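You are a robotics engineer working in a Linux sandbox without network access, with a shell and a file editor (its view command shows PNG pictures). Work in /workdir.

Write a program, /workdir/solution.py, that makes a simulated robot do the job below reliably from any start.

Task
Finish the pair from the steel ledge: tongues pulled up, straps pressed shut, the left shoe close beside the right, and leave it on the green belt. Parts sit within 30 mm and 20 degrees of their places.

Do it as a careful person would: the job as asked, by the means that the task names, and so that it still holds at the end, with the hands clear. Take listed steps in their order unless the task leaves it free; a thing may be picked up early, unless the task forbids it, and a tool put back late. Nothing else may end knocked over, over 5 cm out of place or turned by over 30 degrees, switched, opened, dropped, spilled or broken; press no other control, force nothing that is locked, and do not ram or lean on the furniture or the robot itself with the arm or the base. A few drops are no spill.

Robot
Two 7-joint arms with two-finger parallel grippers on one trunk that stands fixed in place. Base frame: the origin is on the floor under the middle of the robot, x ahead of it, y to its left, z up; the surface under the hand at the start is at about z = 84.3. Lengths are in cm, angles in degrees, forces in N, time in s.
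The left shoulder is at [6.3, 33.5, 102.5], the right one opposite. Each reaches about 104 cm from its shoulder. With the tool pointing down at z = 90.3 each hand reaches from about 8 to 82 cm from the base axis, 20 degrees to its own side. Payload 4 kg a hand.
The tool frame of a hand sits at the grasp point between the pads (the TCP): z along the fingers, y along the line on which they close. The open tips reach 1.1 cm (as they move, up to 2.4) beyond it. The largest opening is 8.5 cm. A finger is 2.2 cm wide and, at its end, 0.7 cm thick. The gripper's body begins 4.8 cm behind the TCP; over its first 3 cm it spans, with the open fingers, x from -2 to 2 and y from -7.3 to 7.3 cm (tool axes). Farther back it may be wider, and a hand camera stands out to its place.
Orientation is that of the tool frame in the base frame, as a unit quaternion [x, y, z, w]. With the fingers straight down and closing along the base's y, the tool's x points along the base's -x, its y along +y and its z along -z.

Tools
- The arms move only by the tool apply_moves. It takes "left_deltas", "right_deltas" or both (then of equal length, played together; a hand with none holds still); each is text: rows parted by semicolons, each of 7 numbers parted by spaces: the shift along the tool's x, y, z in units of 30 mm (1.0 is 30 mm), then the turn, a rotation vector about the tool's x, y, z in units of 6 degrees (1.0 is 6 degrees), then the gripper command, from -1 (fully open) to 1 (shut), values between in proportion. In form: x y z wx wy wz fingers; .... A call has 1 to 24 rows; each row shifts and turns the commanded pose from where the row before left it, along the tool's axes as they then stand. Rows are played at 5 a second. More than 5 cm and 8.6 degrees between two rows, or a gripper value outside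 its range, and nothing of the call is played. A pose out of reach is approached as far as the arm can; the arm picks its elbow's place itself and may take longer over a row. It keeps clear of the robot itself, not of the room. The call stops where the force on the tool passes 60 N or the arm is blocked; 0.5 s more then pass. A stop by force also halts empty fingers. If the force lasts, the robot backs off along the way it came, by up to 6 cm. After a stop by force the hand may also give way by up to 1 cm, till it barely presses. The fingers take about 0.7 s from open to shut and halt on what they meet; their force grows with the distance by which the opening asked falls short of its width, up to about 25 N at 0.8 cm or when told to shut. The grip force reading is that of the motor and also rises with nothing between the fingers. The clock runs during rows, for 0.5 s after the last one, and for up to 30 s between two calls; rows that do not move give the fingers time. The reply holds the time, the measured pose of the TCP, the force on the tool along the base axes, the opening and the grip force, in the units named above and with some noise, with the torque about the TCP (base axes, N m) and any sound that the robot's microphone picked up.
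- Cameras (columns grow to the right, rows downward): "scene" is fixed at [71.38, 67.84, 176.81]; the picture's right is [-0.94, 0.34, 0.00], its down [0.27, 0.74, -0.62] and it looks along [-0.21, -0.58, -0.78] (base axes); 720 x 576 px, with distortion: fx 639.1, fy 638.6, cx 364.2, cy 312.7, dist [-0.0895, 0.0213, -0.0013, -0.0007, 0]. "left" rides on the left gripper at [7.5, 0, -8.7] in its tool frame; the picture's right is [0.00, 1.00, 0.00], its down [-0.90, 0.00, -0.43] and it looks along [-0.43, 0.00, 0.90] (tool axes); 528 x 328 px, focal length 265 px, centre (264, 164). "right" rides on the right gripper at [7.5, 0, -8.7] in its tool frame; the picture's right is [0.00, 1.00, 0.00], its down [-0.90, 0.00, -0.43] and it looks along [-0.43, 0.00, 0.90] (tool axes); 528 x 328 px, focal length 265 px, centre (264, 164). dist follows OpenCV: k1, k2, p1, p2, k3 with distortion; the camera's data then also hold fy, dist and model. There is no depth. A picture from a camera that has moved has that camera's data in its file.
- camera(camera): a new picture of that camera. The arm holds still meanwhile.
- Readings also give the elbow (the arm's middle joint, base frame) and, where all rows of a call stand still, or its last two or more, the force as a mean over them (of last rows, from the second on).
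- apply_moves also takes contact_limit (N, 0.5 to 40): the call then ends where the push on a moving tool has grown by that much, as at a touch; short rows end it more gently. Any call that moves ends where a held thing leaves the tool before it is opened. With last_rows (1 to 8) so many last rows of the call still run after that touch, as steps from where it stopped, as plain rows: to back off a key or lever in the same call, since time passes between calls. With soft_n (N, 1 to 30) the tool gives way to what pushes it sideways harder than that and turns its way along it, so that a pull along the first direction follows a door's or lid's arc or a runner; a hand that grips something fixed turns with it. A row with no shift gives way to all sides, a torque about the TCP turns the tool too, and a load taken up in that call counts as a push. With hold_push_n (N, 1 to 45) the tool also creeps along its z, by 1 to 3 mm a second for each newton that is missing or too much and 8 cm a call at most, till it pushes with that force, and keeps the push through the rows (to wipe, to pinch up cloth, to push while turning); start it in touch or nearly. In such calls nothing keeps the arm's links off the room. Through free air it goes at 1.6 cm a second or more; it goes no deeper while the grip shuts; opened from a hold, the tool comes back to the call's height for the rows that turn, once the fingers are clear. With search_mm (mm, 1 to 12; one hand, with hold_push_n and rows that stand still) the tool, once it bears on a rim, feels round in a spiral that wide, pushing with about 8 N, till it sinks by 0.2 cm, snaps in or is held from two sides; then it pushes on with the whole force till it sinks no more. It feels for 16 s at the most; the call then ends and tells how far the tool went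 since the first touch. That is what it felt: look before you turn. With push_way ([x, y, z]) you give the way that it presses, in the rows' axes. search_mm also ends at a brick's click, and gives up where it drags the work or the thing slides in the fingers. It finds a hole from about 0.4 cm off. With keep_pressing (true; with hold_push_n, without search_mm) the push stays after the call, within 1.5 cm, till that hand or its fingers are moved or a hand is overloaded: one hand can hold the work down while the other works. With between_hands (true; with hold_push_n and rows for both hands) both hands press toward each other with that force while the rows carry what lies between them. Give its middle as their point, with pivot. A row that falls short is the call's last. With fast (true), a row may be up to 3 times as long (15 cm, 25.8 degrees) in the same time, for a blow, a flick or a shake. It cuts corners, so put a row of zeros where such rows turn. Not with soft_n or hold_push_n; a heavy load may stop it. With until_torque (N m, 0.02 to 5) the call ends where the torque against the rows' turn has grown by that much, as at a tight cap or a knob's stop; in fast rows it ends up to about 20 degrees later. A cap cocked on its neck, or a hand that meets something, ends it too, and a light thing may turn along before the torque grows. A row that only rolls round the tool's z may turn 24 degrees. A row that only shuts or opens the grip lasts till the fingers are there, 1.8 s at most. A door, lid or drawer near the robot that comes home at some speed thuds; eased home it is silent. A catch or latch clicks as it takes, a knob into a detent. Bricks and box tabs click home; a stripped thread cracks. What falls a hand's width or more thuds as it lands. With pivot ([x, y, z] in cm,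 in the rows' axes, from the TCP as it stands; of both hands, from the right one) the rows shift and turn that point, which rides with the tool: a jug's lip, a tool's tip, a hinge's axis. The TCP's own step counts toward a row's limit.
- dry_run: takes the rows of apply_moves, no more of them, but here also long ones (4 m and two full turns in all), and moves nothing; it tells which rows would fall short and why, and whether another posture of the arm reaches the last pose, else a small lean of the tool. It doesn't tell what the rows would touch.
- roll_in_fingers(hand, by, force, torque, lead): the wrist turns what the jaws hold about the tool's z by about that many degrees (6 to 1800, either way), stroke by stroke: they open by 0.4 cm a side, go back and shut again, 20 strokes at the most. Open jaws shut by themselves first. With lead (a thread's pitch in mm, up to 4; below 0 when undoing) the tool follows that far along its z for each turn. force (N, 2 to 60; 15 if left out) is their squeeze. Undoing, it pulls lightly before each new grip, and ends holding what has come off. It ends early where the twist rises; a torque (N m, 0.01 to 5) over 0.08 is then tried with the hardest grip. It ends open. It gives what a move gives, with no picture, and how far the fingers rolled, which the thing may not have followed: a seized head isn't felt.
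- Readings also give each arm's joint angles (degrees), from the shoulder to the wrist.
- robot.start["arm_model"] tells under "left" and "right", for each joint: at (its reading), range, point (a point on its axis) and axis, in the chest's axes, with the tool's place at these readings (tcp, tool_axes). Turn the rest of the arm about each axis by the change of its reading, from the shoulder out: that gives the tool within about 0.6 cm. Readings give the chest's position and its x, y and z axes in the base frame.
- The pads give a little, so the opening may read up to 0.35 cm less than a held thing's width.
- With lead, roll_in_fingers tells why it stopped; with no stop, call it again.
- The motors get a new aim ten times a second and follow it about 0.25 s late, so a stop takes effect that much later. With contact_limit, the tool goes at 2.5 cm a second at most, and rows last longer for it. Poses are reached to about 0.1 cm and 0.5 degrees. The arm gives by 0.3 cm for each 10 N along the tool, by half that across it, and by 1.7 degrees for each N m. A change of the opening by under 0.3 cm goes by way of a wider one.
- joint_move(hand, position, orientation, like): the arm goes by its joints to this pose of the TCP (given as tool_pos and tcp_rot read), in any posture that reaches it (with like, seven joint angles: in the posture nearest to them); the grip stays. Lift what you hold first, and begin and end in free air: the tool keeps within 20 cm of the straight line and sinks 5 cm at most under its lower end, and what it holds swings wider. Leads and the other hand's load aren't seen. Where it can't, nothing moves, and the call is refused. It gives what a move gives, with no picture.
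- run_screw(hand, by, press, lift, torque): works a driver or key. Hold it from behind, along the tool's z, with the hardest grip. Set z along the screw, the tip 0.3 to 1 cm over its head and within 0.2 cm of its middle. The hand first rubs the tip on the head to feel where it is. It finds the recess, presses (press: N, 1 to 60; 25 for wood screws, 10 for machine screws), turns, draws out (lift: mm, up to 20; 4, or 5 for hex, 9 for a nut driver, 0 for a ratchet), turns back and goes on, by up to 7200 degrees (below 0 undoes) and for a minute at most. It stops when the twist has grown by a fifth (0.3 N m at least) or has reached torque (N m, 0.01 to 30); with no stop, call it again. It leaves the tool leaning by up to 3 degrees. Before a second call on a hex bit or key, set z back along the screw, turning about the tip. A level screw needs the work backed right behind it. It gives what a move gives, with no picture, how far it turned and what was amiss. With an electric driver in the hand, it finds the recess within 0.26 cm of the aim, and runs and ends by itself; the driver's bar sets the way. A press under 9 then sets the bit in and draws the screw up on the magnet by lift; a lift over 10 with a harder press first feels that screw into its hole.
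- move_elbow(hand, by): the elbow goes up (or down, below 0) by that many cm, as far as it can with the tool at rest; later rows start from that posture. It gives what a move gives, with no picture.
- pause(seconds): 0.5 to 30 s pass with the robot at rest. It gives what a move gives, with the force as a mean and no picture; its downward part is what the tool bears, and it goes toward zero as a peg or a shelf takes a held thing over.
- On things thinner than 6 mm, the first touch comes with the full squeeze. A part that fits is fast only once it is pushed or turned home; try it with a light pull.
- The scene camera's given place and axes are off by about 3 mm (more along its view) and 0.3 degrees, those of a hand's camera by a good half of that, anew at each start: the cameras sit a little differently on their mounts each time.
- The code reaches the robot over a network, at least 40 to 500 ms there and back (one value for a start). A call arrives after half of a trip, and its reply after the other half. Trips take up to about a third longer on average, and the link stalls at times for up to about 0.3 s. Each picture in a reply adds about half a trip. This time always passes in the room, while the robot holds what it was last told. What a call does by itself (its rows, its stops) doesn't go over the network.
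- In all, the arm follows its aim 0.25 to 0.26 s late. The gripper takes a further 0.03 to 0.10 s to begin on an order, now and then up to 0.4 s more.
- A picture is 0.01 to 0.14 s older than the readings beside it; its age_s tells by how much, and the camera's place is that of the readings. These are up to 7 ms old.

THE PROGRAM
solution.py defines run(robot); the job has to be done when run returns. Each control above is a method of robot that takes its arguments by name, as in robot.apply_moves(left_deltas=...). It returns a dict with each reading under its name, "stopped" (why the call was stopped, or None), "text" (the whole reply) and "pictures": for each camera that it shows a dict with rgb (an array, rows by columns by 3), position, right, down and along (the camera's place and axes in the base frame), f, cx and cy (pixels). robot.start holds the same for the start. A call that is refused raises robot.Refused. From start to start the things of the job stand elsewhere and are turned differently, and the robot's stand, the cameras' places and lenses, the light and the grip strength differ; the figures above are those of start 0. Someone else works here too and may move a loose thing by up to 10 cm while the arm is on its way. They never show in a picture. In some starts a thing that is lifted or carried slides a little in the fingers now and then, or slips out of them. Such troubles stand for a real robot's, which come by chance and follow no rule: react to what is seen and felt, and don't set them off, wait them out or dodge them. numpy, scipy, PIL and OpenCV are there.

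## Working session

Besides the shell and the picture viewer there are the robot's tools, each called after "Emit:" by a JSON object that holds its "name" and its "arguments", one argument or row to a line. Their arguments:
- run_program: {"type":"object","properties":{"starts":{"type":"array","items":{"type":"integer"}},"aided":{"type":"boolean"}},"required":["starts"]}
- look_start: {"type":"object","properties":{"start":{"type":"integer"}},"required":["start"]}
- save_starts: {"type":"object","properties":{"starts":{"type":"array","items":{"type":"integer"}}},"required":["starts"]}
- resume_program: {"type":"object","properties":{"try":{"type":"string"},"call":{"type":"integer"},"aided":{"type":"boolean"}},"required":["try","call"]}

Start 0 reads:
time_s: 0.0
left_tool_pos: [35.63, 12.09, 117.72]
left_tcp_rot: [0.0, 1.0, 0.0, 0.0]
left_contact_force: [-0.8, -0.2, -0.4]
left_moment: [-0.03, -0.01, 0.0]
left_grip_width: 8.52
left_grip_force: 0.0
left_joint angles: [30.2, 7.2, -5.8, 74.7, 0.7, 98.1, 144.2]
left_elbow: [10.67, 30.79, 144.25]
right_tool_pos: [48.39, -24.73, 107.48]
right_tcp_rot: [0.0, 1.0, 0.0, 0.0]
right_contact_force: [0.3, -0.8, -0.1]
right_moment: [0.01, -0.02, 0.0]
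right_grip_width: 8.54
right_grip_force: 0.1
right_joint angles: [-18.5, 22.0, -44.1, 80.1, 15.2, 83.9, 154.9]
right_elbow: [20.3, -38.83, 141.61]
chest position: [-0.02, 0.0, 102.48]
chest axes: [[1.0, -0.0002, 0.0], [0.0002, 1.0, 0.0], [0.0, 0.0, 1.0]]
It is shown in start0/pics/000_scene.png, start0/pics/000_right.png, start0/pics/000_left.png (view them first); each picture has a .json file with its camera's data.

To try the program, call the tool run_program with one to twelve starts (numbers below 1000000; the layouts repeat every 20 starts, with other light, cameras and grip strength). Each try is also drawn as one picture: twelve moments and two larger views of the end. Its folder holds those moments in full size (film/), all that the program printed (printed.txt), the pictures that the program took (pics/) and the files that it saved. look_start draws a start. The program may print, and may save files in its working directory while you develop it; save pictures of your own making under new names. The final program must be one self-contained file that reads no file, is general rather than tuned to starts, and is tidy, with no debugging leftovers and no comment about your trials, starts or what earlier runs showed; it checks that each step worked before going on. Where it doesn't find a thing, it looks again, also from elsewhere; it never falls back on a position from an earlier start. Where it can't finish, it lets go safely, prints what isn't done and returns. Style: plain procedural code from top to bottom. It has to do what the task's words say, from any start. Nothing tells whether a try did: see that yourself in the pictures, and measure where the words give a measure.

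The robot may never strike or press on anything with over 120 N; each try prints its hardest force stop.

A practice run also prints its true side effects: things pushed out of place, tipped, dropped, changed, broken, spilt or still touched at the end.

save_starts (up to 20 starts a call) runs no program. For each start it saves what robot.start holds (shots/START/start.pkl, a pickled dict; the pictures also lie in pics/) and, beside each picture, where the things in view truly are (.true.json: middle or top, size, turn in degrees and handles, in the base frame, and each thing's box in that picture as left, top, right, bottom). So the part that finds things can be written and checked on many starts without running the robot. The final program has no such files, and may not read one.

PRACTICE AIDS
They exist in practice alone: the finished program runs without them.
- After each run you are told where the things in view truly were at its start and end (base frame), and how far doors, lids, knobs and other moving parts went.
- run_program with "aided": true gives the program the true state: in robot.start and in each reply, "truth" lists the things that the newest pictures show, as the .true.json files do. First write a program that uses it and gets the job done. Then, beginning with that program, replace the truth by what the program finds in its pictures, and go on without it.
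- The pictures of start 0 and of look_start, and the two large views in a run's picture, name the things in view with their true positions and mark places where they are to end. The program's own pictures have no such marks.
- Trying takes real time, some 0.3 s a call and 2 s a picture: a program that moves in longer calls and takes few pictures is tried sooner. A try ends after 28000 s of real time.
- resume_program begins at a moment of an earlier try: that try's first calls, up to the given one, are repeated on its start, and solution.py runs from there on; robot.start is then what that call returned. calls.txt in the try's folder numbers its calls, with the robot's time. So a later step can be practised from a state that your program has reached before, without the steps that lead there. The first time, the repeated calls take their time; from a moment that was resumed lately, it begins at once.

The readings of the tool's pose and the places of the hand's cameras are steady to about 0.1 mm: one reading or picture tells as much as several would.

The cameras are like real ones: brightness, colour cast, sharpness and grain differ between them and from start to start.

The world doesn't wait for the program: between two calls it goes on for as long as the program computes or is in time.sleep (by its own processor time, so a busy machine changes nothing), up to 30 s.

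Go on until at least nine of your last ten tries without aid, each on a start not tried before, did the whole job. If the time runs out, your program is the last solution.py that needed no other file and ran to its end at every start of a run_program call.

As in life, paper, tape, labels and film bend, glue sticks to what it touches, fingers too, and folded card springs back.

```bash
cd /workdir; ls -laR . | head -50; cat start0/pics/*.json; nproc; free -g; python3 -c "import cv2, numpy, scipy; print(cv2.__version__, numpy.__version__, scipy.__version__)"; pip list 2>/dev/null
```

```text
.:
total 16
drwxr-xr-x  4 agent agent 4096 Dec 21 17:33 .
drwxr-xr-x 22 root  root  4096 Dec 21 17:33 ..
drwxr-xr-x  2 agent agent 4096 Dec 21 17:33 pics
drwxr-xr-x  3 agent agent 4096 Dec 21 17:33 start0

./pics:
total 8
drwxr-xr-x 2 agent agent 4096 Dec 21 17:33 .
drwxr-xr-x 4 agent agent 4096 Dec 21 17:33 ..

./start0:
total 12
drwxr-xr-x 3 agent agent 4096 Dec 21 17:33 .
drwxr-xr-x 4 agent agent 4096 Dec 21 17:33 ..
drwxr-xr-x 2 agent agent 4096 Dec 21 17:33 pics

./start0/pics:
total 1080
drwxr-xr-x 2 agent agent   4096 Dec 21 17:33 .
drwxr-xr-x 3 agent agent   4096 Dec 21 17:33 ..
-rw-r--r-- 1 agent agent    193 Jan  1  1970 000_left.json
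-rw-r--r-- 1 agent agent 268906 Jan  1  1970 000_left.png
-rw-r--r-- 1 agent agent    194 Jan  1  1970 000_right.json
-rw-r--r-- 1 agent agent 210666 Jan  1  1970 000_right.png
-rw-r--r-- 1 agent agent    276 Jan  1  1970 000_scene.json
-rw-r--r-- 1 agent agent 601083 Jan  1  1970 000_scene.png
{"position": [28.11, 12.05, 126.5], "right": [-0.0005, 1.0, -0.001], "down": [0.9023, 0.0009, 0.4311], "along": [0.4311, -0.0007, -0.9023], "f": 265.1, "cx": 264.0, "cy": 164.0, "age_s": 0.032}{"position": [40.9, -24.72, 116.22], "right": [-0.0005, 1.0, -0.0007], "down": [0.9022, 0.0008, 0.4313], "along": [0.4313, -0.0005, -0.9022], "f": 265.1, "cx": 264.0, "cy": 164.0, "age_s": 0.04}{"position": [71.38, 67.84, 176.81], "right": [-0.9392, 0.3434, 0.0], "down": [0.2692, 0.7361, -0.6211], "along": [-0.2133, -0.5833, -0.7837], "f": 639.1, "cx": 364.2, "cy": 312.7, "fy": 638.6, "dist": [-0.0895, 0.0213, -0.0013, -0.0007, 0], "model": "radial", "age_s": 0.029}2
               total        used        free      shared  buff/cache   available
Mem:               3           0           3           0           0           3
Swap:              0           0           0
4.12.0 2.3.5 1.16.1
```

View /workdir/start0/pics/000_scene.png

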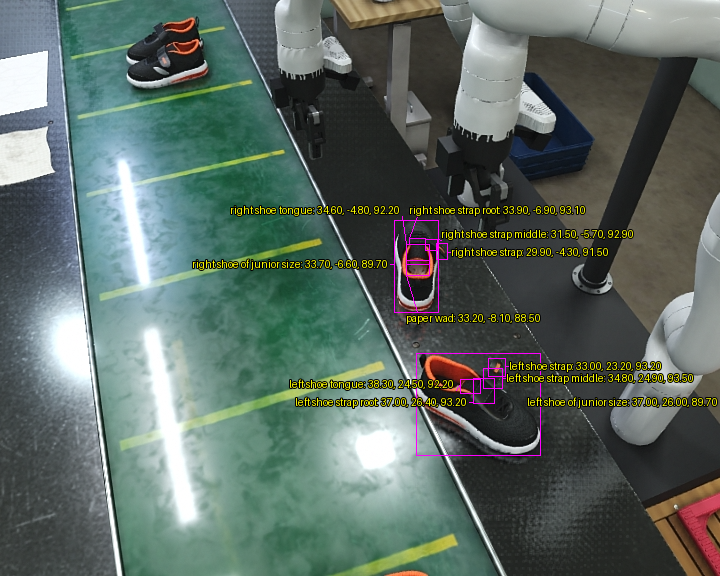

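View /workdir/start0/pics/000_right.png

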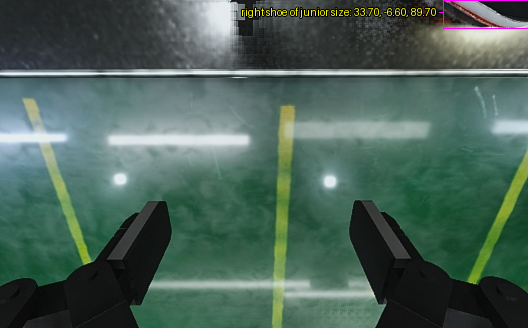

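View /workdir/start0/pics/000_left.png

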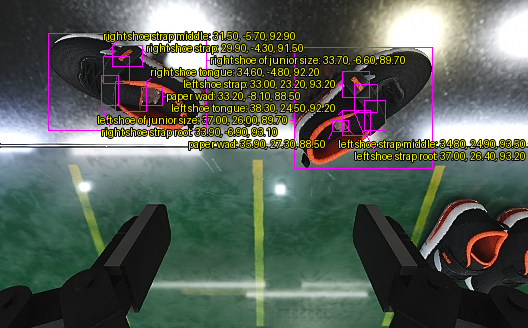

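Emit:
{"name": "save_starts", "arguments": {
  "starts": [0,1,2,3,4,5,6,7,8,9,10,11,12,13,14,15,16,17,18,19]
}}

```text
shots/0: start.pkl, pics/000_scene.true.json, pics/000_right.true.json, pics/000_left.true.json
shots/1: start.pkl, pics/000_scene.true.json, pics/000_right.true.json, pics/000_left.true.json
shots/2: start.pkl, pics/000_scene.true.json, pics/000_right.true.json, pics/000_left.true.json
shots/3: start.pkl, pics/000_scene.true.json, pics/000_right.true.json, pics/000_left.true.json
shots/4: start.pkl, pics/000_scene.true.json, pics/000_right.true.json, pics/000_left.true.json
shots/5: start.pkl, pics/000_scene.true.json, pics/000_right.true.json, pics/000_left.true.json
shots/6: start.pkl, pics/000_scene.true.json, pics/000_right.true.json, pics/000_left.true.json
shots/7: start.pkl, pics/000_scene.true.json, pics/000_right.true.json, pics/000_left.true.json
shots/8: start.pkl, pics/000_scene.true.json, pics/000_right.true.json, pics/000_left.true.json
shots/9: start.pkl, pics/000_scene.true.json, pics/000_right.true.json, pics/000_left.true.json
shots/10: start.pkl, pics/000_scene.true.json, pics/000_right.true.json, pics/000_left.true.json
shots/11: start.pkl, pics/000_scene.true.json, pics/000_right.true.json, pics/000_left.true.json
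shots/12: start.pkl, pics/000_scene.true.json, pics/000_right.true.json, pics/000_left.true.json
shots/13: start.pkl, pics/000_scene.true.json, pics/000_right.true.json, pics/000_left.true.json
shots/14: start.pkl, pics/000_scene.true.json, pics/000_right.true.json, pics/000_left.true.json
shots/15: start.pkl, pics/000_scene.true.json, pics/000_right.true.json, pics/000_left.true.json
shots/16: start.pkl, pics/000_scene.true.json, pics/000_right.true.json, pics/000_left.true.json
shots/17: start.pkl, pics/000_scene.true.json, pics/000_right.true.json, pics/000_left.true.json
shots/18: start.pkl, pics/000_scene.true.json, pics/000_right.true.json, pics/000_left.true.json
shots/19: start.pkl, pics/000_scene.true.json, pics/000_right.true.json, pics/000_left.true.json
```

```bash
cd /workdir; ls -R shots/0; cat shots/0/pics/000_scene.true.json; echo; python3 -c "
import pickle
s=pickle.load(open('shots/0/start.pkl','rb'))
for k,v in s.items():
    if k=='pictures':
        for c,p in v.items():
            print(c,{a:(b if a!='rgb' else b.shape) for a,b in p.items()})
    else: print(k,':',v)
"
```

```text
shots/0:
pics
start.pkl

shots/0/pics:
000_left.json
000_left.png
000_left.true.json
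000_right.json
000_right.png
000_right.true.json
000_scene.json
000_scene.png
000_scene.true.json
{"time_s": 0.0, "things": [{"name": "green belt", "top": [70.0, -5.0, 84.3], "size": [84.0, 44.0], "yaw": -90.0}, {"name": "left shoe of junior size", "centre": [37.0, 26.0, 89.7], "size": [8.6, 21.6, 9.4], "yaw": 38.0, "tilt": 0, "foot_top_z": [85.0, 94.4], "box": [416, 353, 540, 455]}, {"name": "right shoe of junior size", "centre": [33.7, -6.6, 89.7], "size": [8.6, 21.6, 9.4], "yaw": 156.0, "tilt": 0, "foot_top_z": [85.0, 94.4], "box": [394, 220, 438, 312]}, {"name": "left shoe strap", "centre": [33.0, 23.2, 93.2], "handles": [[32.2, 22.4, 93.0]], "moves": "turns", "axis": [-0.6, 0.74, -0.29], "pivot": [33.9, 24.1, 93.4], "now": 32.0, "shut_open": [0.0, 57.0], "box": [488, 358, 505, 376]}, {"name": "right shoe strap root", "centre": [33.9, -6.9, 93.1], "moves": "turns", "axis": [0.38, 0.81, 0.44], "pivot": [35.2, -7.4, 93.0], "now": 2.7, "shut_open": [0.0, 28.0], "box": [409, 238, 425, 244]}, {"name": "left shoe strap middle", "centre": [34.8, 24.9, 93.5], "moves": "turns", "axis": [-0.54, 0.71, -0.46], "pivot": [35.8, 25.5, 93.4], "now": 28.8, "shut_open": [0.0, 54.0], "box": [483, 368, 502, 388]}, {"name": "left shoe strap root", "centre": [37.0, 26.4, 93.2], "moves": "turns", "axis": [-0.57, 0.69, -0.44], "pivot": [38.2, 27.2, 93.0], "now": 7.6, "shut_open": [0.0, 33.0], "box": [473, 378, 494, 403]}, {"name": "left shoe tongue", "centre": [38.3, 24.5, 92.2], "handles": [[38.8, 23.8, 92.2]], "moves": "turns", "axis": [-0.78, -0.62, 0.0], "pivot": [37.6, 25.4, 93.1], "now": -55.0, "shut_open": [0.0, -55.0], "box": [460, 379, 480, 393]}, {"name": "right shoe tongue", "centre": [34.6, -4.8, 92.2], "handles": [[34.9, -4.0, 92.2]], "moves": "turns", "axis": [0.92, -0.4, 0.0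], "pivot": [34.2, -5.8, 93.1], "now": -55.0, "shut_open": [0.0, -55.0], "box": [406, 244, 429, 264]}, {"name": "right shoe strap middle", "centre": [31.5, -5.7, 92.9], "moves": "turns", "axis": [0.34, 0.82, 0.45], "pivot": [32.5, -6.3, 93.2], "now": 11.0, "shut_open": [0.0, 36.0], "box": [425, 239, 437, 250]}, {"name": "paper wad", "centre": [33.2, -8.1, 88.5], "size": [5.0, 12.4, 2.7], "yaw": 157.0, "tilt": 2, "foot_top_z": [86.8, 90.1], "box": [406, 260, 429, 275]}, {"name": "right shoe strap", "centre": [29.9, -4.3, 91.5], "handles": [[29.4, -3.7, 90.8]], "moves": "turns", "axis": [0.45, 0.83, 0.31], "pivot": [30.6, -5.1, 92.3], "now": 20.0, "shut_open": [0.0, 45.0], "box": [436, 243, 447, 259]}, {"name": "paper wad", "centre": [35.9, 27.3, 88.5], "size": [5.0, 12.4, 2.7], "yaw": 38.0, "tilt": 2, "foot_top_z": [86.8, 90.1]}]}
stopped : None
text : time_s: 0.0
left_tool_pos: [35.63, 12.09, 117.72]
left_tcp_rot: [0.0, 1.0, 0.0, 0.0]
left_contact_force: [-0.8, -0.2, -0.4]
left_moment: [-0.03, -0.01, 0.0]
left_grip_width: 8.52
left_grip_force: 0.0
left_joint angles: [30.2, 7.2, -5.8, 74.7, 0.7, 98.1, 144.2]
left_elbow: [10.67, 30.79, 144.25]
right_tool_pos: [48.39, -24.73, 107.48]
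right_tcp_rot: [0.0, 1.0, 0.0, 0.0]
right_contact_force: [0.3, -0.8, -0.1]
right_moment: [0.01, -0.02, 0.0]
right_grip_width: 8.54
right_grip_force: 0.1
right_joint angles: [-18.5, 22.0, -44.1, 80.1, 15.2, 83.9, 154.9]
right_elbow: [20.3, -38.83, 141.61]
chest position: [-0.02, 0.0, 102.48]
chest axes: [[1.0, -0.0002, 0.0], [0.0002, 1.0, 0.0], [0.0, 0.0, 1.0]]
time_s : 0.0
left_tool_pos : [35.63, 12.09, 117.72]
left_tcp_rot : [0.0, 1.0, 0.0, 0.0]
left_contact_force : [-0.8, -0.2, -0.4]
left_moment : [-0.03, -0.01, 0.0]
left_grip_width : 8.52
left_grip_force : 0.0
left_joint angles : [30.2, 7.2, -5.8, 74.7, 0.7, 98.1, 144.2]
left_elbow : [10.67, 30.79, 144.25]
right_tool_pos : [48.39, -24.73, 107.48]
right_tcp_rot : [0.0, 1.0, 0.0, 0.0]
right_contact_force : [0.3, -0.8, -0.1]
right_moment : [0.01, -0.02, 0.0]
right_grip_width : 8.54
right_grip_force : 0.1
right_joint angles : [-18.5, 22.0, -44.1, 80.1, 15.2, 83.9, 154.9]
right_elbow : [20.3, -38.83, 141.61]
chest position : [-0.02, 0.0, 102.48]
chest axes : [[1.0, -0.0002, 0.0], [0.0002, 1.0, 0.0], [0.0, 0.0, 1.0]]
scene {'position': array([ 71.38,  67.84, 176.81]), 'right': array([-0.9392,  0.3434,  0.    ]), 'down': array([ 0.2692,  0.7361, -0.6211]), 'along': array([-0.2133, -0.5833, -0.7837]), 'f': 639.1, 'cx': 364.2, 'cy': 312.7, 'fy': 638.6, 'dist': array([-0.0895,  0.0213, -0.0013, -0.0007,  0.    ]), 'model': 'radial', 'age_s': 0.029, 'rgb': (576, 720, 3)}
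right {'position': array([ 40.9 , -24.72, 116.22]), 'right': array([-5.e-04,  1.e+00, -7.e-04]), 'down': array([9.022e-01, 8.000e-04, 4.313e-01]), 'along': array([ 4.313e-01, -5.000e-04, -9.022e-01]), 'f': 265.1, 'cx': 264.0, 'cy': 164.0, 'age_s': 0.04, 'rgb': (328, 528, 3)}
left {'position': array([ 28.11,  12.05, 126.5 ]), 'right': array([-5.e-04,  1.e+00, -1.e-03]), 'down': array([9.023e-01, 9.000e-04, 4.311e-01]), 'along': array([ 4.311e-01, -7.000e-04, -9.023e-01]), 'f': 265.1, 'cx': 264.0, 'cy': 164.0, 'age_s': 0.032, 'rgb': (328, 528, 3)}
arm_model : {'left': {'at': [30.17, 7.21, -5.79, 74.72, 0.74, 98.11, 144.2], 'range': [[-175.0, 175.0], [-126.0, 126.0], [-175.0, 175.0], [2.0, 145.0], [-175.0, 175.0], [-117.0, 117.0], [-175.0, 175.0]], 'point': [[6.0, 33.0, -12.84], [6.27, 33.46, 0.0], [8.87, 32.69, 20.87], [10.78, 30.84, 41.75], [27.14, 18.25, 44.7], [35.64, 12.1, 46.19], [35.63, 12.09, 29.45]], 'axis': [[0.0, 0.0, -1.0], [0.5026, 0.8645, 0.0], [0.1086, -0.0631, 0.9921], [0.5866, 0.8098, -0.0127], [0.8028, -0.5793, 0.141], [0.5852, 0.8109, 0.0], [-0.0001, 0.0001, -1.0]], 'slides': [False, False, False, False, False, False, False], 'tcp': [35.63, 12.09, 15.24], 'tool_axes': [[-1.0, 0.0002, 0.0001], [0.0002, 1.0, 0.0001], [-0.0001, 0.0001, -1.0]]}, 'right': {'at': [-18.49, 22.01, -44.06, 80.15, 15.2, 83.87, 154.93], 'range': [[-175.0, 175.0], [-126.0, 126.0], [-175.0, 175.0], [2.0, 145.0], [-175.0, 175.0], [-117.0, 117.0], [-175.0, 175.0]], 'point': [[6.0, -33.0, -12.84], [5.83, -33.51, 0.0], [13.1, -36.62, 19.5], [20.34, -38.55, 39.18], [38.87, -29.21, 37.12], [48.4, -24.73, 35.99], [48.39, -24.72, 19.24]], 'axis': [[0.0, 0.0, 1.0], [0.3172, 0.9484, 0.0], [-0.3554, 0.1189, -0.9271], [-0.3834, 0.8861, 0.2606], [-0.9007, -0.4211, 0.1067], [-0.4236, 0.9059, 0.0],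 [-0.0001, 0.0, 1.0]], 'slides': [False, False, False, False, False, False, False], 'tcp': [48.4, -24.72, 5.04], 'tool_axes': [[-1.0, 0.0002, -0.0001], [0.0002, 1.0, 0.0], [0.0001, 0.0, -1.0]]}}
```

```bash
cd /workdir; python3 -c "
import json
from PIL import Image
for s in range(20):
    th={}
    for c in ['scene','left','right']:
        for t in json.load(open(f'shots/{s}/pics/000_{c}.true.json'))['things']:
            th[t['name']+(str(t['centre']) if t['name']=='paper wad' else '')]=t
    print('---',s)
    for n in sorted(th):
        t=th[n]
        print('  ',n,{k:v for k,v in t.items() if k not in('name','box','moves')})
" > all_truth.txt; grep -E "^---|junior|belt" all_truth.txt; cut -d'{' -f1 all_truth.txt | grep -v wad | grep -v '^---' | sort | uniq -c
python3 -c "
from PIL import Image
for k in range(0,20,4):
    W=Image.new('RGB',(1440,1152))
    for i in range(4):
        W.paste(Image.open(f'/workdir/shots/{k+i}/pics/000_scene.png'),((i%2)*720,(i//2)*576))
    W.save(f'/tmp/m{k}.png')
"
```

```text
--- 0
   green belt {'top': [70.0, -5.0, 84.3], 'size': [84.0, 44.0], 'yaw': -90.0}
   left shoe of junior size {'centre': [37.0, 26.0, 89.7], 'size': [8.6, 21.6, 9.4], 'yaw': 38.0, 'tilt': 0, 'foot_top_z': [85.0, 94.4]}
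   right shoe of junior size {'centre': [33.7, -6.6, 89.7], 'size': [8.6, 21.6, 9.4], 'yaw': 156.0, 'tilt': 0, 'foot_top_z': [85.0, 94.4]}
--- 1
   green belt {'top': [80.0, 0.0, 84.3], 'size': [84.0, 44.0], 'yaw': -90.0}
   left shoe of junior size {'centre': [42.0, 33.0, 89.7], 'size': [8.6, 21.6, 9.4], 'yaw': 145.0, 'tilt': 0, 'foot_top_z': [85.0, 94.4]}
   right shoe of junior size {'centre': [48.4, 9.6, 89.7], 'size': [8.6, 21.6, 9.4], 'yaw': 57.0, 'tilt': 0, 'foot_top_z': [85.0, 94.4]}
--- 2
   green belt {'top': [75.0, -10.0, 84.3], 'size': [84.0, 44.0], 'yaw': -90.0}
   left shoe of junior size {'centre': [44.6, 24.6, 89.7], 'size': [8.6, 21.6, 9.4], 'yaw': -108.0, 'tilt': 0, 'foot_top_z': [85.0, 94.4]}
   right shoe of junior size {'centre': [41.0, -10.8, 89.7], 'size': [8.6, 21.6, 9.4], 'yaw': 49.0, 'tilt': 0, 'foot_top_z': [85.0, 94.4]}
--- 3
   green belt {'top': [80.0, -10.0, 84.3], 'size': [84.0, 44.0], 'yaw': -90.0}
   left shoe of junior size {'centre': [48.7, 21.0, 89.7], 'size': [8.6, 21.6, 9.4], 'yaw': -97.0, 'tilt': 0, 'foot_top_z': [85.0, 94.4]}
   right shoe of junior size {'centre': [53.7, -2.5, 89.7], 'size': [8.6, 21.6, 9.4], 'yaw': -71.0, 'tilt': 0, 'foot_top_z': [85.0, 94.4]}
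--- 4
   green belt {'top': [65.0, -10.0, 84.3], 'size': [84.0, 44.0], 'yaw': -90.0}
   left shoe of junior size {'centre': [36.6, 10.3, 89.7], 'size': [8.6, 21.6, 9.4], 'yaw': 147.0, 'tilt': 0, 'foot_top_z': [85.0, 94.4]}
   right shoe of junior size {'centre': [30.1, -14.8, 89.7], 'size': [8.6, 21.6, 9.4], 'yaw': -59.0, 'tilt': 0, 'foot_top_z': [85.0, 94.4]}
--- 5
   green belt {'top': [65.0, -10.0, 84.3], 'size': [84.0, 44.0], 'yaw': -90.0}
   left shoe of junior size {'centre': [37.4, 20.9, 89.7], 'size': [8.6, 21.6, 9.4], 'yaw': -117.0, 'tilt': 0, 'foot_top_z': [85.0, 94.4]}
   right shoe of junior size {'centre': [29.6, 2.5, 89.7], 'size': [8.6, 21.6, 9.4], 'yaw': -78.0, 'tilt': 0, 'foot_top_z': [85.0, 94.4]}
--- 6
   green belt {'top': [70.0, -5.0, 84.3], 'size': [84.0, 44.0], 'yaw': -90.0}
   left shoe of junior size {'centre': [33.0, 28.8, 89.7], 'size': [8.6, 21.6, 9.4], 'yaw': -21.0, 'tilt': 0, 'foot_top_z': [85.0, 94.4]}
   right shoe of junior size {'centre': [43.2, -1.7, 89.7], 'size': [8.6, 21.6, 9.4], 'yaw': 129.0, 'tilt': 0, 'foot_top_z': [85.0, 94.4]}
--- 7
   green belt {'top': [65.0, 0.0, 84.3], 'size': [84.0, 44.0], 'yaw': -90.0}
   left shoe of junior size {'centre': [38.4, 26.6, 89.7], 'size': [8.6, 21.6, 9.4], 'yaw': 151.0, 'tilt': 0, 'foot_top_z': [85.0, 94.4]}
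   right shoe of junior size {'centre': [30.7, -0.2, 89.7], 'size': [8.6, 21.6, 9.4], 'yaw': 134.0, 'tilt': 0, 'foot_top_z': [85.0, 94.4]}
--- 8
   green belt {'top': [65.0, -5.0, 84.3], 'size': [84.0, 44.0], 'yaw': -90.0}
   left shoe of junior size {'centre': [27.1, 19.9, 89.7], 'size': [8.6, 21.6, 9.4], 'yaw': 165.0, 'tilt': 0, 'foot_top_z': [85.0, 94.4]}
   right shoe of junior size {'centre': [32.7, -1.1, 89.7], 'size': [8.6, 21.6, 9.4], 'yaw': -101.0, 'tilt': 0, 'foot_top_z': [85.0, 94.4]}
--- 9
   green belt {'top': [75.0, -10.0, 84.3], 'size': [84.0, 44.0], 'yaw': -90.0}
   left shoe of junior size {'centre': [44.8, 22.8, 89.7], 'size': [8.6, 21.6, 9.4], 'yaw': 89.0, 'tilt': 0, 'foot_top_z': [85.0, 94.4]}
   right shoe of junior size {'centre': [36.3, 3.4, 89.7], 'size': [8.6, 21.6, 9.4], 'yaw': 155.0, 'tilt': 0, 'foot_top_z': [85.0, 94.4]}
--- 10
   green belt {'top': [80.0, -10.0, 84.3], 'size': [84.0, 44.0], 'yaw': -90.0}
   left shoe of junior size {'centre': [45.0, 20.1, 89.7], 'size': [8.6, 21.6, 9.4], 'yaw': -58.0, 'tilt': 0, 'foot_top_z': [85.0, 94.4]}
   right shoe of junior size {'centre': [45.0, -10.8, 89.7], 'size': [8.6, 21.6, 9.4], 'yaw': -126.0, 'tilt': 0, 'foot_top_z': [85.0, 94.4]}
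--- 11
   green belt {'top': [75.0, -10.0, 84.3], 'size': [84.0, 44.0], 'yaw': -90.0}
   left shoe of junior size {'centre': [40.2, 19.8, 89.7], 'size': [8.6, 21.6, 9.4], 'yaw': -117.0, 'tilt': 0, 'foot_top_z': [85.0, 94.4]}
   right shoe of junior size {'centre': [40.0, -13.4, 89.7], 'size': [8.6, 21.6, 9.4], 'yaw': 116.0, 'tilt': 0, 'foot_top_z': [85.0, 94.4]}
--- 12
   green belt {'top': [75.0, 0.0, 84.3], 'size': [84.0, 44.0], 'yaw': -90.0}
   left shoe of junior size {'centre': [40.3, 35.3, 89.7], 'size': [8.6, 21.6, 9.4], 'yaw': -13.0, 'tilt': 0, 'foot_top_z': [85.0, 94.4]}
   right shoe of junior size {'centre': [44.0, 6.8, 89.7], 'size': [8.6, 21.6, 9.4], 'yaw': -61.0, 'tilt': 0, 'foot_top_z': [85.0, 94.4]}
--- 13
   green belt {'top': [80.0, -10.0, 84.3], 'size': [84.0, 44.0], 'yaw': -90.0}
   left shoe of junior size {'centre': [51.8, 29.5, 89.7], 'size': [8.6, 21.6, 9.4], 'yaw': -109.0, 'tilt': 0, 'foot_top_z': [85.0, 94.4]}
   right shoe of junior size {'centre': [43.9, 3.4, 89.7], 'size': [8.6, 21.6, 9.4], 'yaw': -13.0, 'tilt': 0, 'foot_top_z': [85.0, 94.4]}
--- 14
   finished right shoe of junior size {'centre': [60.5, 58.9, 89.0], 'size': [8.6, 21.6, 9.4], 'yaw': -95.0, 'tilt': 0, 'foot_top_z': [84.3, 93.7]}
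   green belt {'top': [65.0, 5.0, 84.3], 'size': [84.0, 44.0], 'yaw': -90.0}
   left shoe of junior size {'centre': [27.1, 33.7, 89.7], 'size': [8.6, 21.6, 9.4], 'yaw': -31.0, 'tilt': 0, 'foot_top_z': [85.0, 94.4]}
   right shoe of junior size {'centre': [25.9, 8.3, 89.7], 'size': [8.6, 21.6, 9.4], 'yaw': -1.0, 'tilt': 0, 'foot_top_z': [85.0, 94.4]}
--- 15
   green belt {'top': [65.0, 0.0, 84.3], 'size': [84.0, 44.0], 'yaw': -90.0}
   left shoe of junior size {'centre': [37.5, 22.4, 89.7], 'size': [8.6, 21.6, 9.4], 'yaw': 90.0, 'tilt': 0, 'foot_top_z': [85.0, 94.4]}
   right shoe of junior size {'centre': [27.0, -1.2, 89.7], 'size': [8.6, 21.6, 9.4], 'yaw': 40.0, 'tilt': 0, 'foot_top_z': [85.0, 94.4]}
--- 16
   green belt {'top': [80.0, 0.0, 84.3], 'size': [84.0, 44.0], 'yaw': -90.0}
   left shoe of junior size {'centre': [53.0, 30.1, 89.7], 'size': [8.6, 21.6, 9.4], 'yaw': 11.0, 'tilt': 0, 'foot_top_z': [85.0, 94.4]}
   right shoe of junior size {'centre': [50.1, -2.8, 89.7], 'size': [8.6, 21.6, 9.4], 'yaw': -140.0, 'tilt': 0, 'foot_top_z': [85.0, 94.4]}
--- 17
   green belt {'top': [70.0, -10.0, 84.3], 'size': [84.0, 44.0], 'yaw': -90.0}
   left shoe of junior size {'centre': [40.7, 22.7, 89.7], 'size': [8.6, 21.6, 9.4], 'yaw': 37.0, 'tilt': 0, 'foot_top_z': [85.0, 94.4]}
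   right shoe of junior size {'centre': [43.6, -5.4, 89.7], 'size': [8.6, 21.6, 9.4], 'yaw': 115.0, 'tilt': 0, 'foot_top_z': [85.0, 94.4]}
--- 18
   green belt {'top': [70.0, -10.0, 84.3], 'size': [84.0, 44.0], 'yaw': -90.0}
   left shoe of junior size {'centre': [38.4, 22.8, 89.7], 'size': [8.6, 21.6, 9.4], 'yaw': -130.0, 'tilt': 0, 'foot_top_z': [85.0, 94.4]}
   right shoe of junior size {'centre': [43.3, -10.1, 89.7], 'size': [8.6, 21.6, 9.4], 'yaw': -138.0, 'tilt': 0, 'foot_top_z': [85.0, 94.4]}
--- 19
   green belt {'top': [75.0, -10.0, 84.3], 'size': [84.0, 44.0], 'yaw': -90.0}
   left shoe of junior size {'centre': [45.6, 18.7, 89.7], 'size': [8.6, 21.6, 9.4], 'yaw': -172.0, 'tilt': 0, 'foot_top_z': [85.0, 94.4]}
   right shoe of junior size {'centre': [38.9, -7.5, 89.7], 'size': [8.6, 21.6, 9.4], 'yaw': -84.0, 'tilt': 0, 'foot_top_z': [85.0, 94.4]}
      1    finished right shoe of junior size 
     11    finished right shoe strap 
     11    finished right shoe strap middle 
      3    finished right shoe strap root 
     11    finished right shoe tongue 
     20    green belt 
     20    left shoe of junior size 
     20    left shoe strap 
     20    left shoe strap middle 
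     20    left shoe strap root 
     20    left shoe tongue 
     20    right shoe of junior size 
     20    right shoe strap 
     20    right shoe strap middle 
     20    right shoe strap root 
     19    right shoe tongue 
```

View /tmp/m0.png

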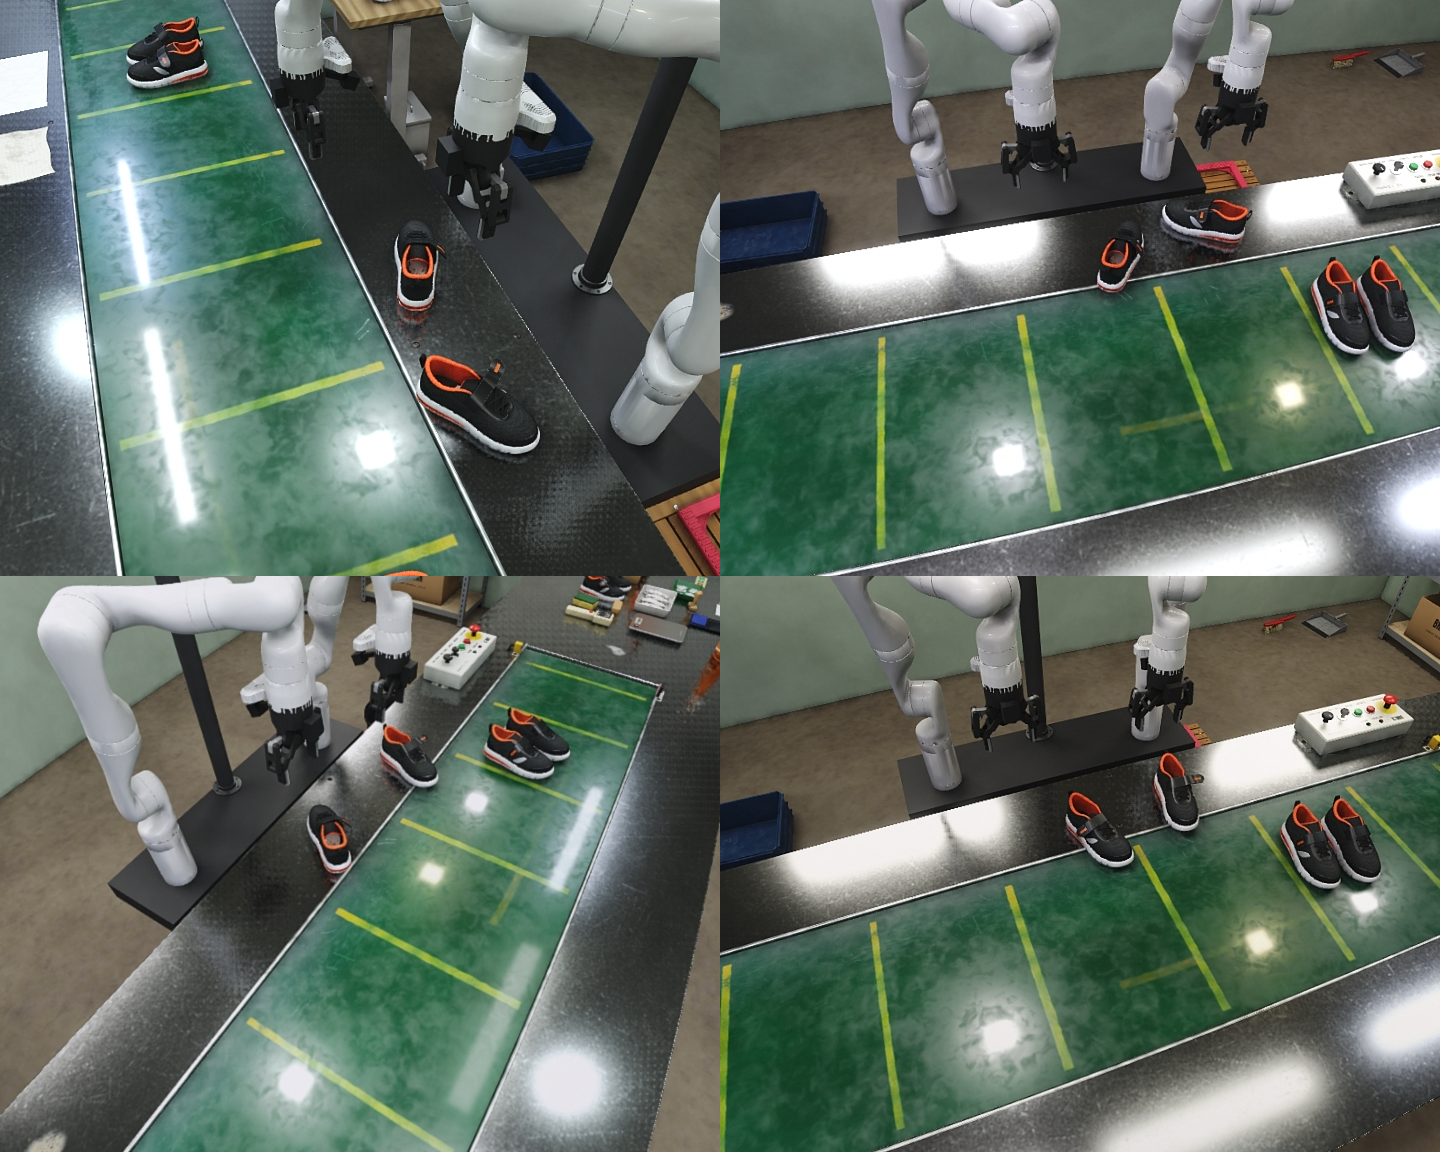

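View /tmp/m4.png

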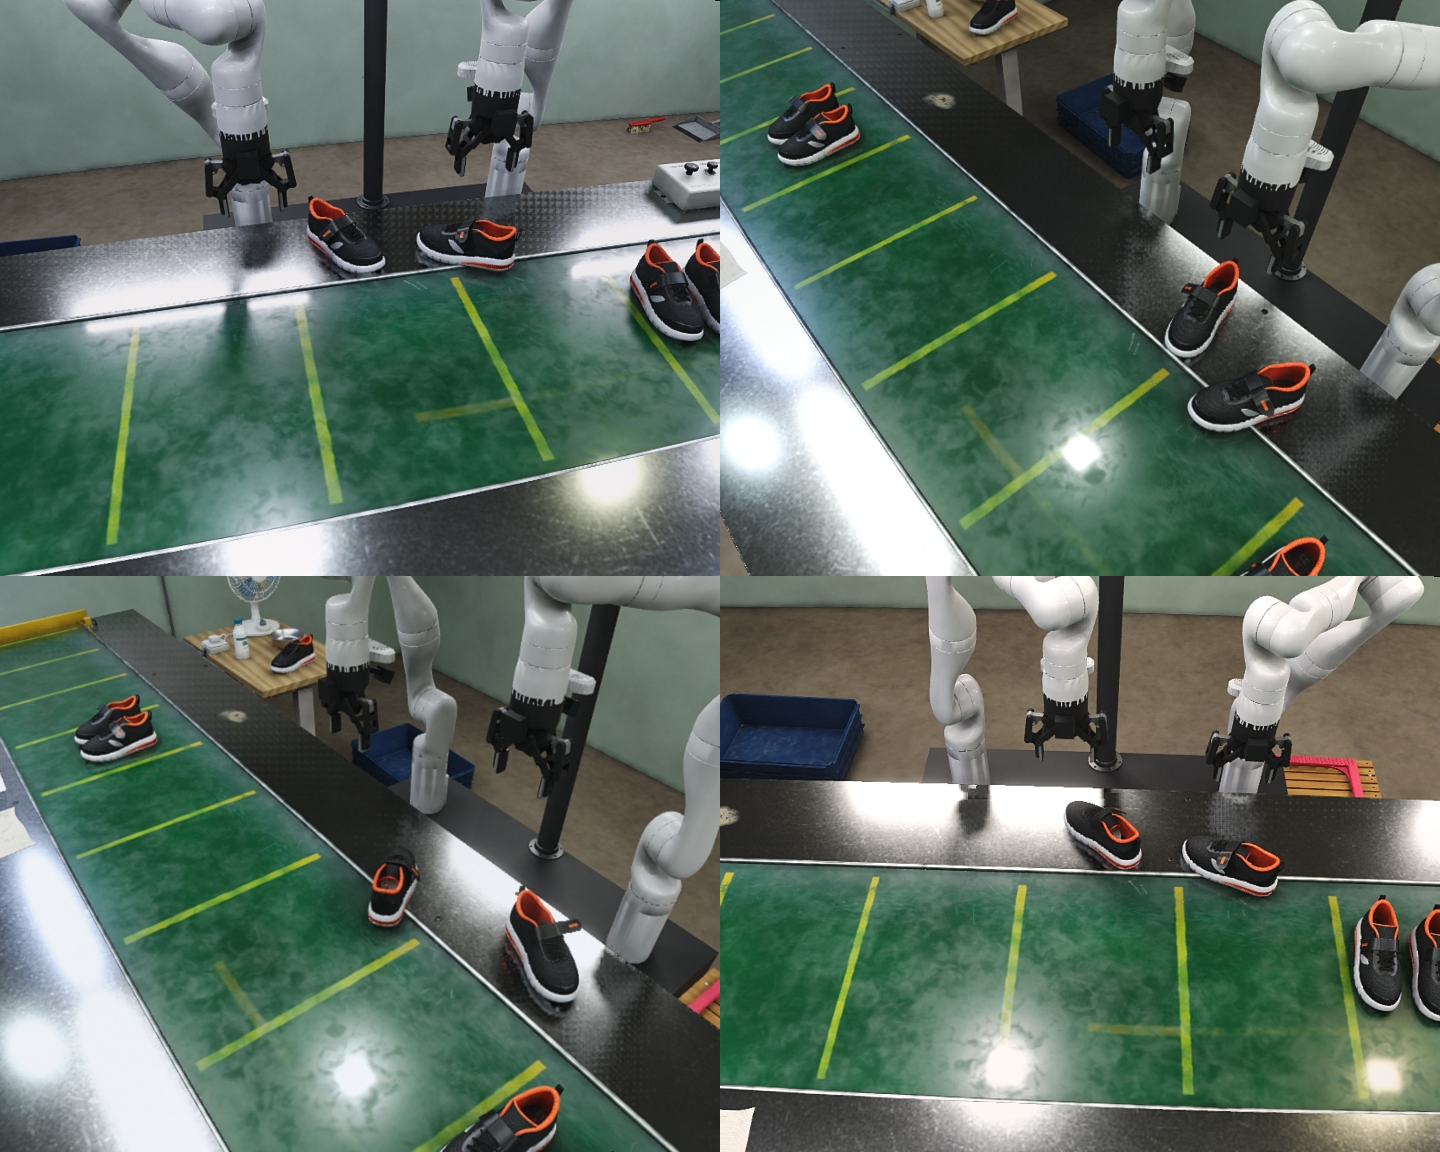

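View /tmp/m12.png

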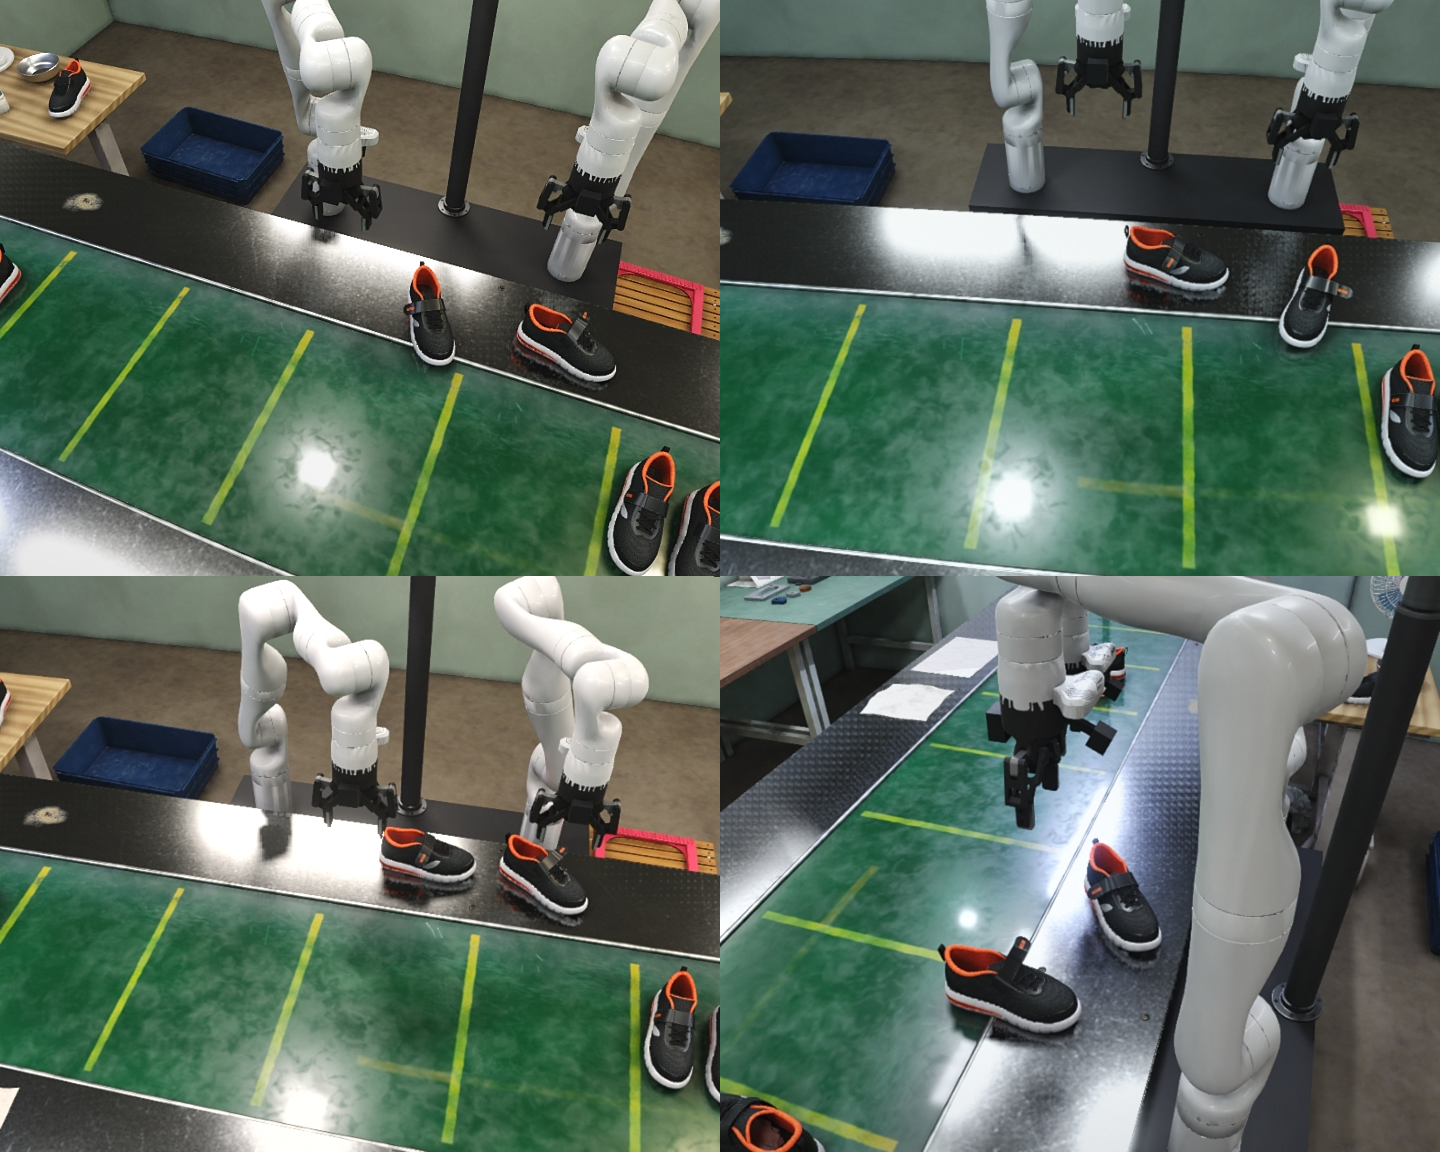

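Emit:
{"name": "look_start", "arguments": {
  "start": 3
}}

```text
time_s: 0.0
left_tool_pos: [43.11, 15.97, 108.35]
left_tcp_rot: [0.0, 1.0, 0.0, 0.0]
left_contact_force: [-0.2, 0.1, -0.1]
left_moment: [0.01, 0.01, 0.0]
left_grip_width: 8.5
left_grip_force: 0.0
left_joint angles: [7.1, 14.8, -23.2, 83.6, 5.8, 82.7, 149.7]
left_elbow: [16.48, 32.09, 143.37]
right_tool_pos: [42.22, -18.23, 111.52]
right_tcp_rot: [0.0, 1.0, 0.0, 0.0]
right_contact_force: [-0.6, 0.5, -0.4]
right_moment: [-0.02, 0.0, 0.02]
right_grip_width: 8.51
right_grip_force: 0.0
right_joint angles: [-20.1, 19.0, -60.0, 80.6, 16.4, 89.7, 141.4]
right_elbow: [17.91, -38.41, 142.16]
chest position: [-0.02, 0.01, 102.48]
chest axes: [[1.0, -0.0002, 0.0], [0.0002, 1.0, 0.0], [0.0, 0.0, 1.0]]
pictures: runs/002_start3/pics/000_scene.png, runs/002_start3/pics/000_right.png, runs/002_start3/pics/000_left.png
```

```bash
cd /workdir; awk '/^--- 14/,/^--- 15/' all_truth.txt; awk '/^--- 3$/,/^--- 4/' all_truth.txt
```

```text
--- 14
   finished right shoe of junior size {'centre': [60.5, 58.9, 89.0], 'size': [8.6, 21.6, 9.4], 'yaw': -95.0, 'tilt': 0, 'foot_top_z': [84.3, 93.7]}
   finished right shoe strap {'centre': [59.2, 55.5, 89.9], 'handles': [[58.8, 55.4, 88.9]], 'axis': [-0.92, 0.19, 0.34], 'pivot': [59.8, 55.8, 91.0], 'now': 0.1, 'shut_open': [0.0, 47.0]}
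   finished right shoe strap middle {'centre': [60.2, 56.6, 91.8], 'axis': [-0.89, 0.06, 0.45], 'pivot': [60.5, 57.7, 92.3], 'now': -0.0, 'shut_open': [0.0, 45.0]}
   finished right shoe strap root {'centre': [60.7, 59.2, 92.4], 'axis': [-0.89, 0.1, 0.44], 'pivot': [60.8, 60.6, 92.3], 'now': 0.0, 'shut_open': [0.0, 32.0]}
   finished right shoe tongue {'centre': [58.2, 59.2, 92.8], 'handles': [[57.7, 59.2, 93.5]], 'axis': [0.09, 1.0, 0.0], 'pivot': [59.6, 59.1, 92.4], 'now': -0.0, 'shut_open': [0.0, -55.0]}
   green belt {'top': [65.0, 5.0, 84.3], 'size': [84.0, 44.0], 'yaw': -90.0}
   left shoe of junior size {'centre': [27.1, 33.7, 89.7], 'size': [8.6, 21.6, 9.4], 'yaw': -31.0, 'tilt': 0, 'foot_top_z': [85.0, 94.4]}
   left shoe strap {'centre': [23.0, 36.5, 93.2], 'handles': [[22.0, 37.0, 93.0]], 'axis': [0.49, 0.82, -0.29], 'pivot': [24.2, 36.0, 93.4], 'now': 32.0, 'shut_open': [0.0, 57.0]}
   left shoe strap middle {'centre': [25.2, 35.4, 93.5], 'axis': [0.48, 0.75, -0.46], 'pivot': [26.2, 34.6, 93.4], 'now': 28.8, 'shut_open': [0.0, 54.0]}
   left shoe strap root {'centre': [27.4, 33.8, 93.2], 'axis': [0.45, 0.77, -0.44], 'pivot': [28.5, 33.0, 93.0], 'now': 7.6, 'shut_open': [0.0, 33.0]}
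   left shoe tongue {'centre': [26.0, 32.0, 92.2], 'handles': [[25.6, 31.3, 92.2]], 'axis': [-0.85, 0.52, 0.0], 'pivot': [26.6, 33.0, 93.1], 'now': -55.0, 'shut_open': [0.0, -55.0]}
   right shoe of junior size {'centre': [25.9, 8.3, 89.7], 'size': [8.6, 21.6, 9.4], 'yaw': -1.0, 'tilt': 0, 'foot_top_z': [85.0, 94.4]}
   right shoe strap {'centre': [30.4, 7.6, 91.5], 'handles': [[31.1, 7.2, 90.8]], 'axis': [-0.1, -0.94, 0.31], 'pivot': [29.4, 8.0, 92.3], 'now': 20.0, 'shut_open': [0.0, 45.0]}
   right shoe strap middle {'centre': [28.4, 8.3, 92.9], 'axis': [0.0, -0.89, 0.45], 'pivot': [27.2, 8.5, 93.2], 'now': 11.0, 'shut_open': [0.0, 36.0]}
   right shoe strap root {'centre': [25.7, 8.5, 93.1], 'axis': [-0.04, -0.9, 0.44], 'pivot': [24.3, 8.4, 93.0], 'now': 2.7, 'shut_open': [0.0, 28.0]}
   right shoe tongue {'centre': [25.8, 6.3, 92.2], 'handles': [[25.8, 5.4, 92.2]], 'axis': [-1.0, 0.02, 0.0], 'pivot': [25.9, 7.4, 93.1], 'now': -55.0, 'shut_open': [0.0, -55.0]}
--- 15
--- 3
   finished right shoe strap {'centre': [74.2, 40.5, 89.9], 'handles': [[73.8, 40.4, 88.9]], 'axis': [-0.92, 0.19, 0.34], 'pivot': [74.8, 40.8, 91.0], 'now': 0.1, 'shut_open': [0.0, 47.0]}
   finished right shoe strap middle {'centre': [75.2, 41.6, 91.8], 'axis': [-0.89, 0.06, 0.45], 'pivot': [75.5, 42.7, 92.3], 'now': -0.0, 'shut_open': [0.0, 45.0]}
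   finished right shoe tongue {'centre': [73.2, 44.2, 92.8], 'handles': [[72.7, 44.2, 93.5]], 'axis': [0.09, 1.0, 0.0], 'pivot': [74.6, 44.1, 92.4], 'now': -0.0, 'shut_open': [0.0, -55.0]}
   green belt {'top': [80.0, -10.0, 84.3], 'size': [84.0, 44.0], 'yaw': -90.0}
   left shoe of junior size {'centre': [48.7, 21.0, 89.7], 'size': [8.6, 21.6, 9.4], 'yaw': -97.0, 'tilt': 0, 'foot_top_z': [85.0, 94.4]}
   left shoe strap {'centre': [49.5, 25.9, 93.2], 'handles': [[49.5, 27.0, 93.0]], 'axis': [0.95, -0.1, -0.29], 'pivot': [49.5, 24.6, 93.4], 'now': 32.0, 'shut_open': [0.0, 57.0]}
   left shoe strap middle {'centre': [49.4, 23.4, 93.5], 'axis': [0.88, -0.12, -0.46], 'pivot': [49.2, 22.2, 93.4], 'now': 28.8, 'shut_open': [0.0, 54.0]}
   left shoe strap root {'centre': [48.9, 20.7, 93.2], 'axis': [0.89, -0.09, -0.44], 'pivot': [48.6, 19.3, 93.0], 'now': 7.6, 'shut_open': [0.0, 33.0]}
   left shoe tongue {'centre': [46.7, 21.2, 92.2], 'handles': [[45.8, 21.3, 92.2]], 'axis': [0.12, 0.99, 0.0], 'pivot': [47.8, 21.1, 93.1], 'now': -55.0, 'shut_open': [0.0, -55.0]}
   paper wad[50.3, 20.9, 88.5] {'centre': [50.3, 20.9, 88.5], 'size': [5.0, 12.4, 2.7], 'yaw': -97.0, 'tilt': 2, 'foot_top_z': [86.8, 90.1]}
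   paper wad[55.1, -1.8, 88.4] {'centre': [55.1, -1.8, 88.4], 'size': [5.0, 12.4, 2.7], 'yaw': -70.0, 'tilt': 2, 'foot_top_z': [86.8, 90.1]}
   right shoe of junior size {'centre': [53.7, -2.5, 89.7], 'size': [8.6, 21.6, 9.4], 'yaw': -71.0, 'tilt': 0, 'foot_top_z': [85.0, 94.4]}
   right shoe strap {'centre': [54.6, -6.8, 91.5], 'handles': [[54.5, -7.7, 90.8]], 'axis': [-0.92, -0.24, 0.31], 'pivot': [54.7, -5.8, 92.3], 'now': 20.0, 'shut_open': [0.0, 45.0]}
   right shoe strap middle {'centre': [54.6, -4.7, 92.9], 'axis': [-0.83, -0.31, 0.45], 'pivot': [54.3, -3.6, 93.2], 'now': 11.0, 'shut_open': [0.0, 36.0]}
   right shoe strap root {'centre': [53.8, -2.2, 93.1], 'axis': [-0.85, -0.28, 0.44], 'pivot': [53.2, -0.8, 93.0], 'now': 2.7, 'shut_open': [0.0, 28.0]}
   right shoe tongue {'centre': [51.8, -3.1, 92.1], 'handles': [[51.0, -3.4, 92.2]], 'axis': [-0.33, 0.94, 0.0], 'pivot': [52.8, -2.7, 93.1], 'now': -55.0, 'shut_open': [0.0, -55.0]}
--- 4
```

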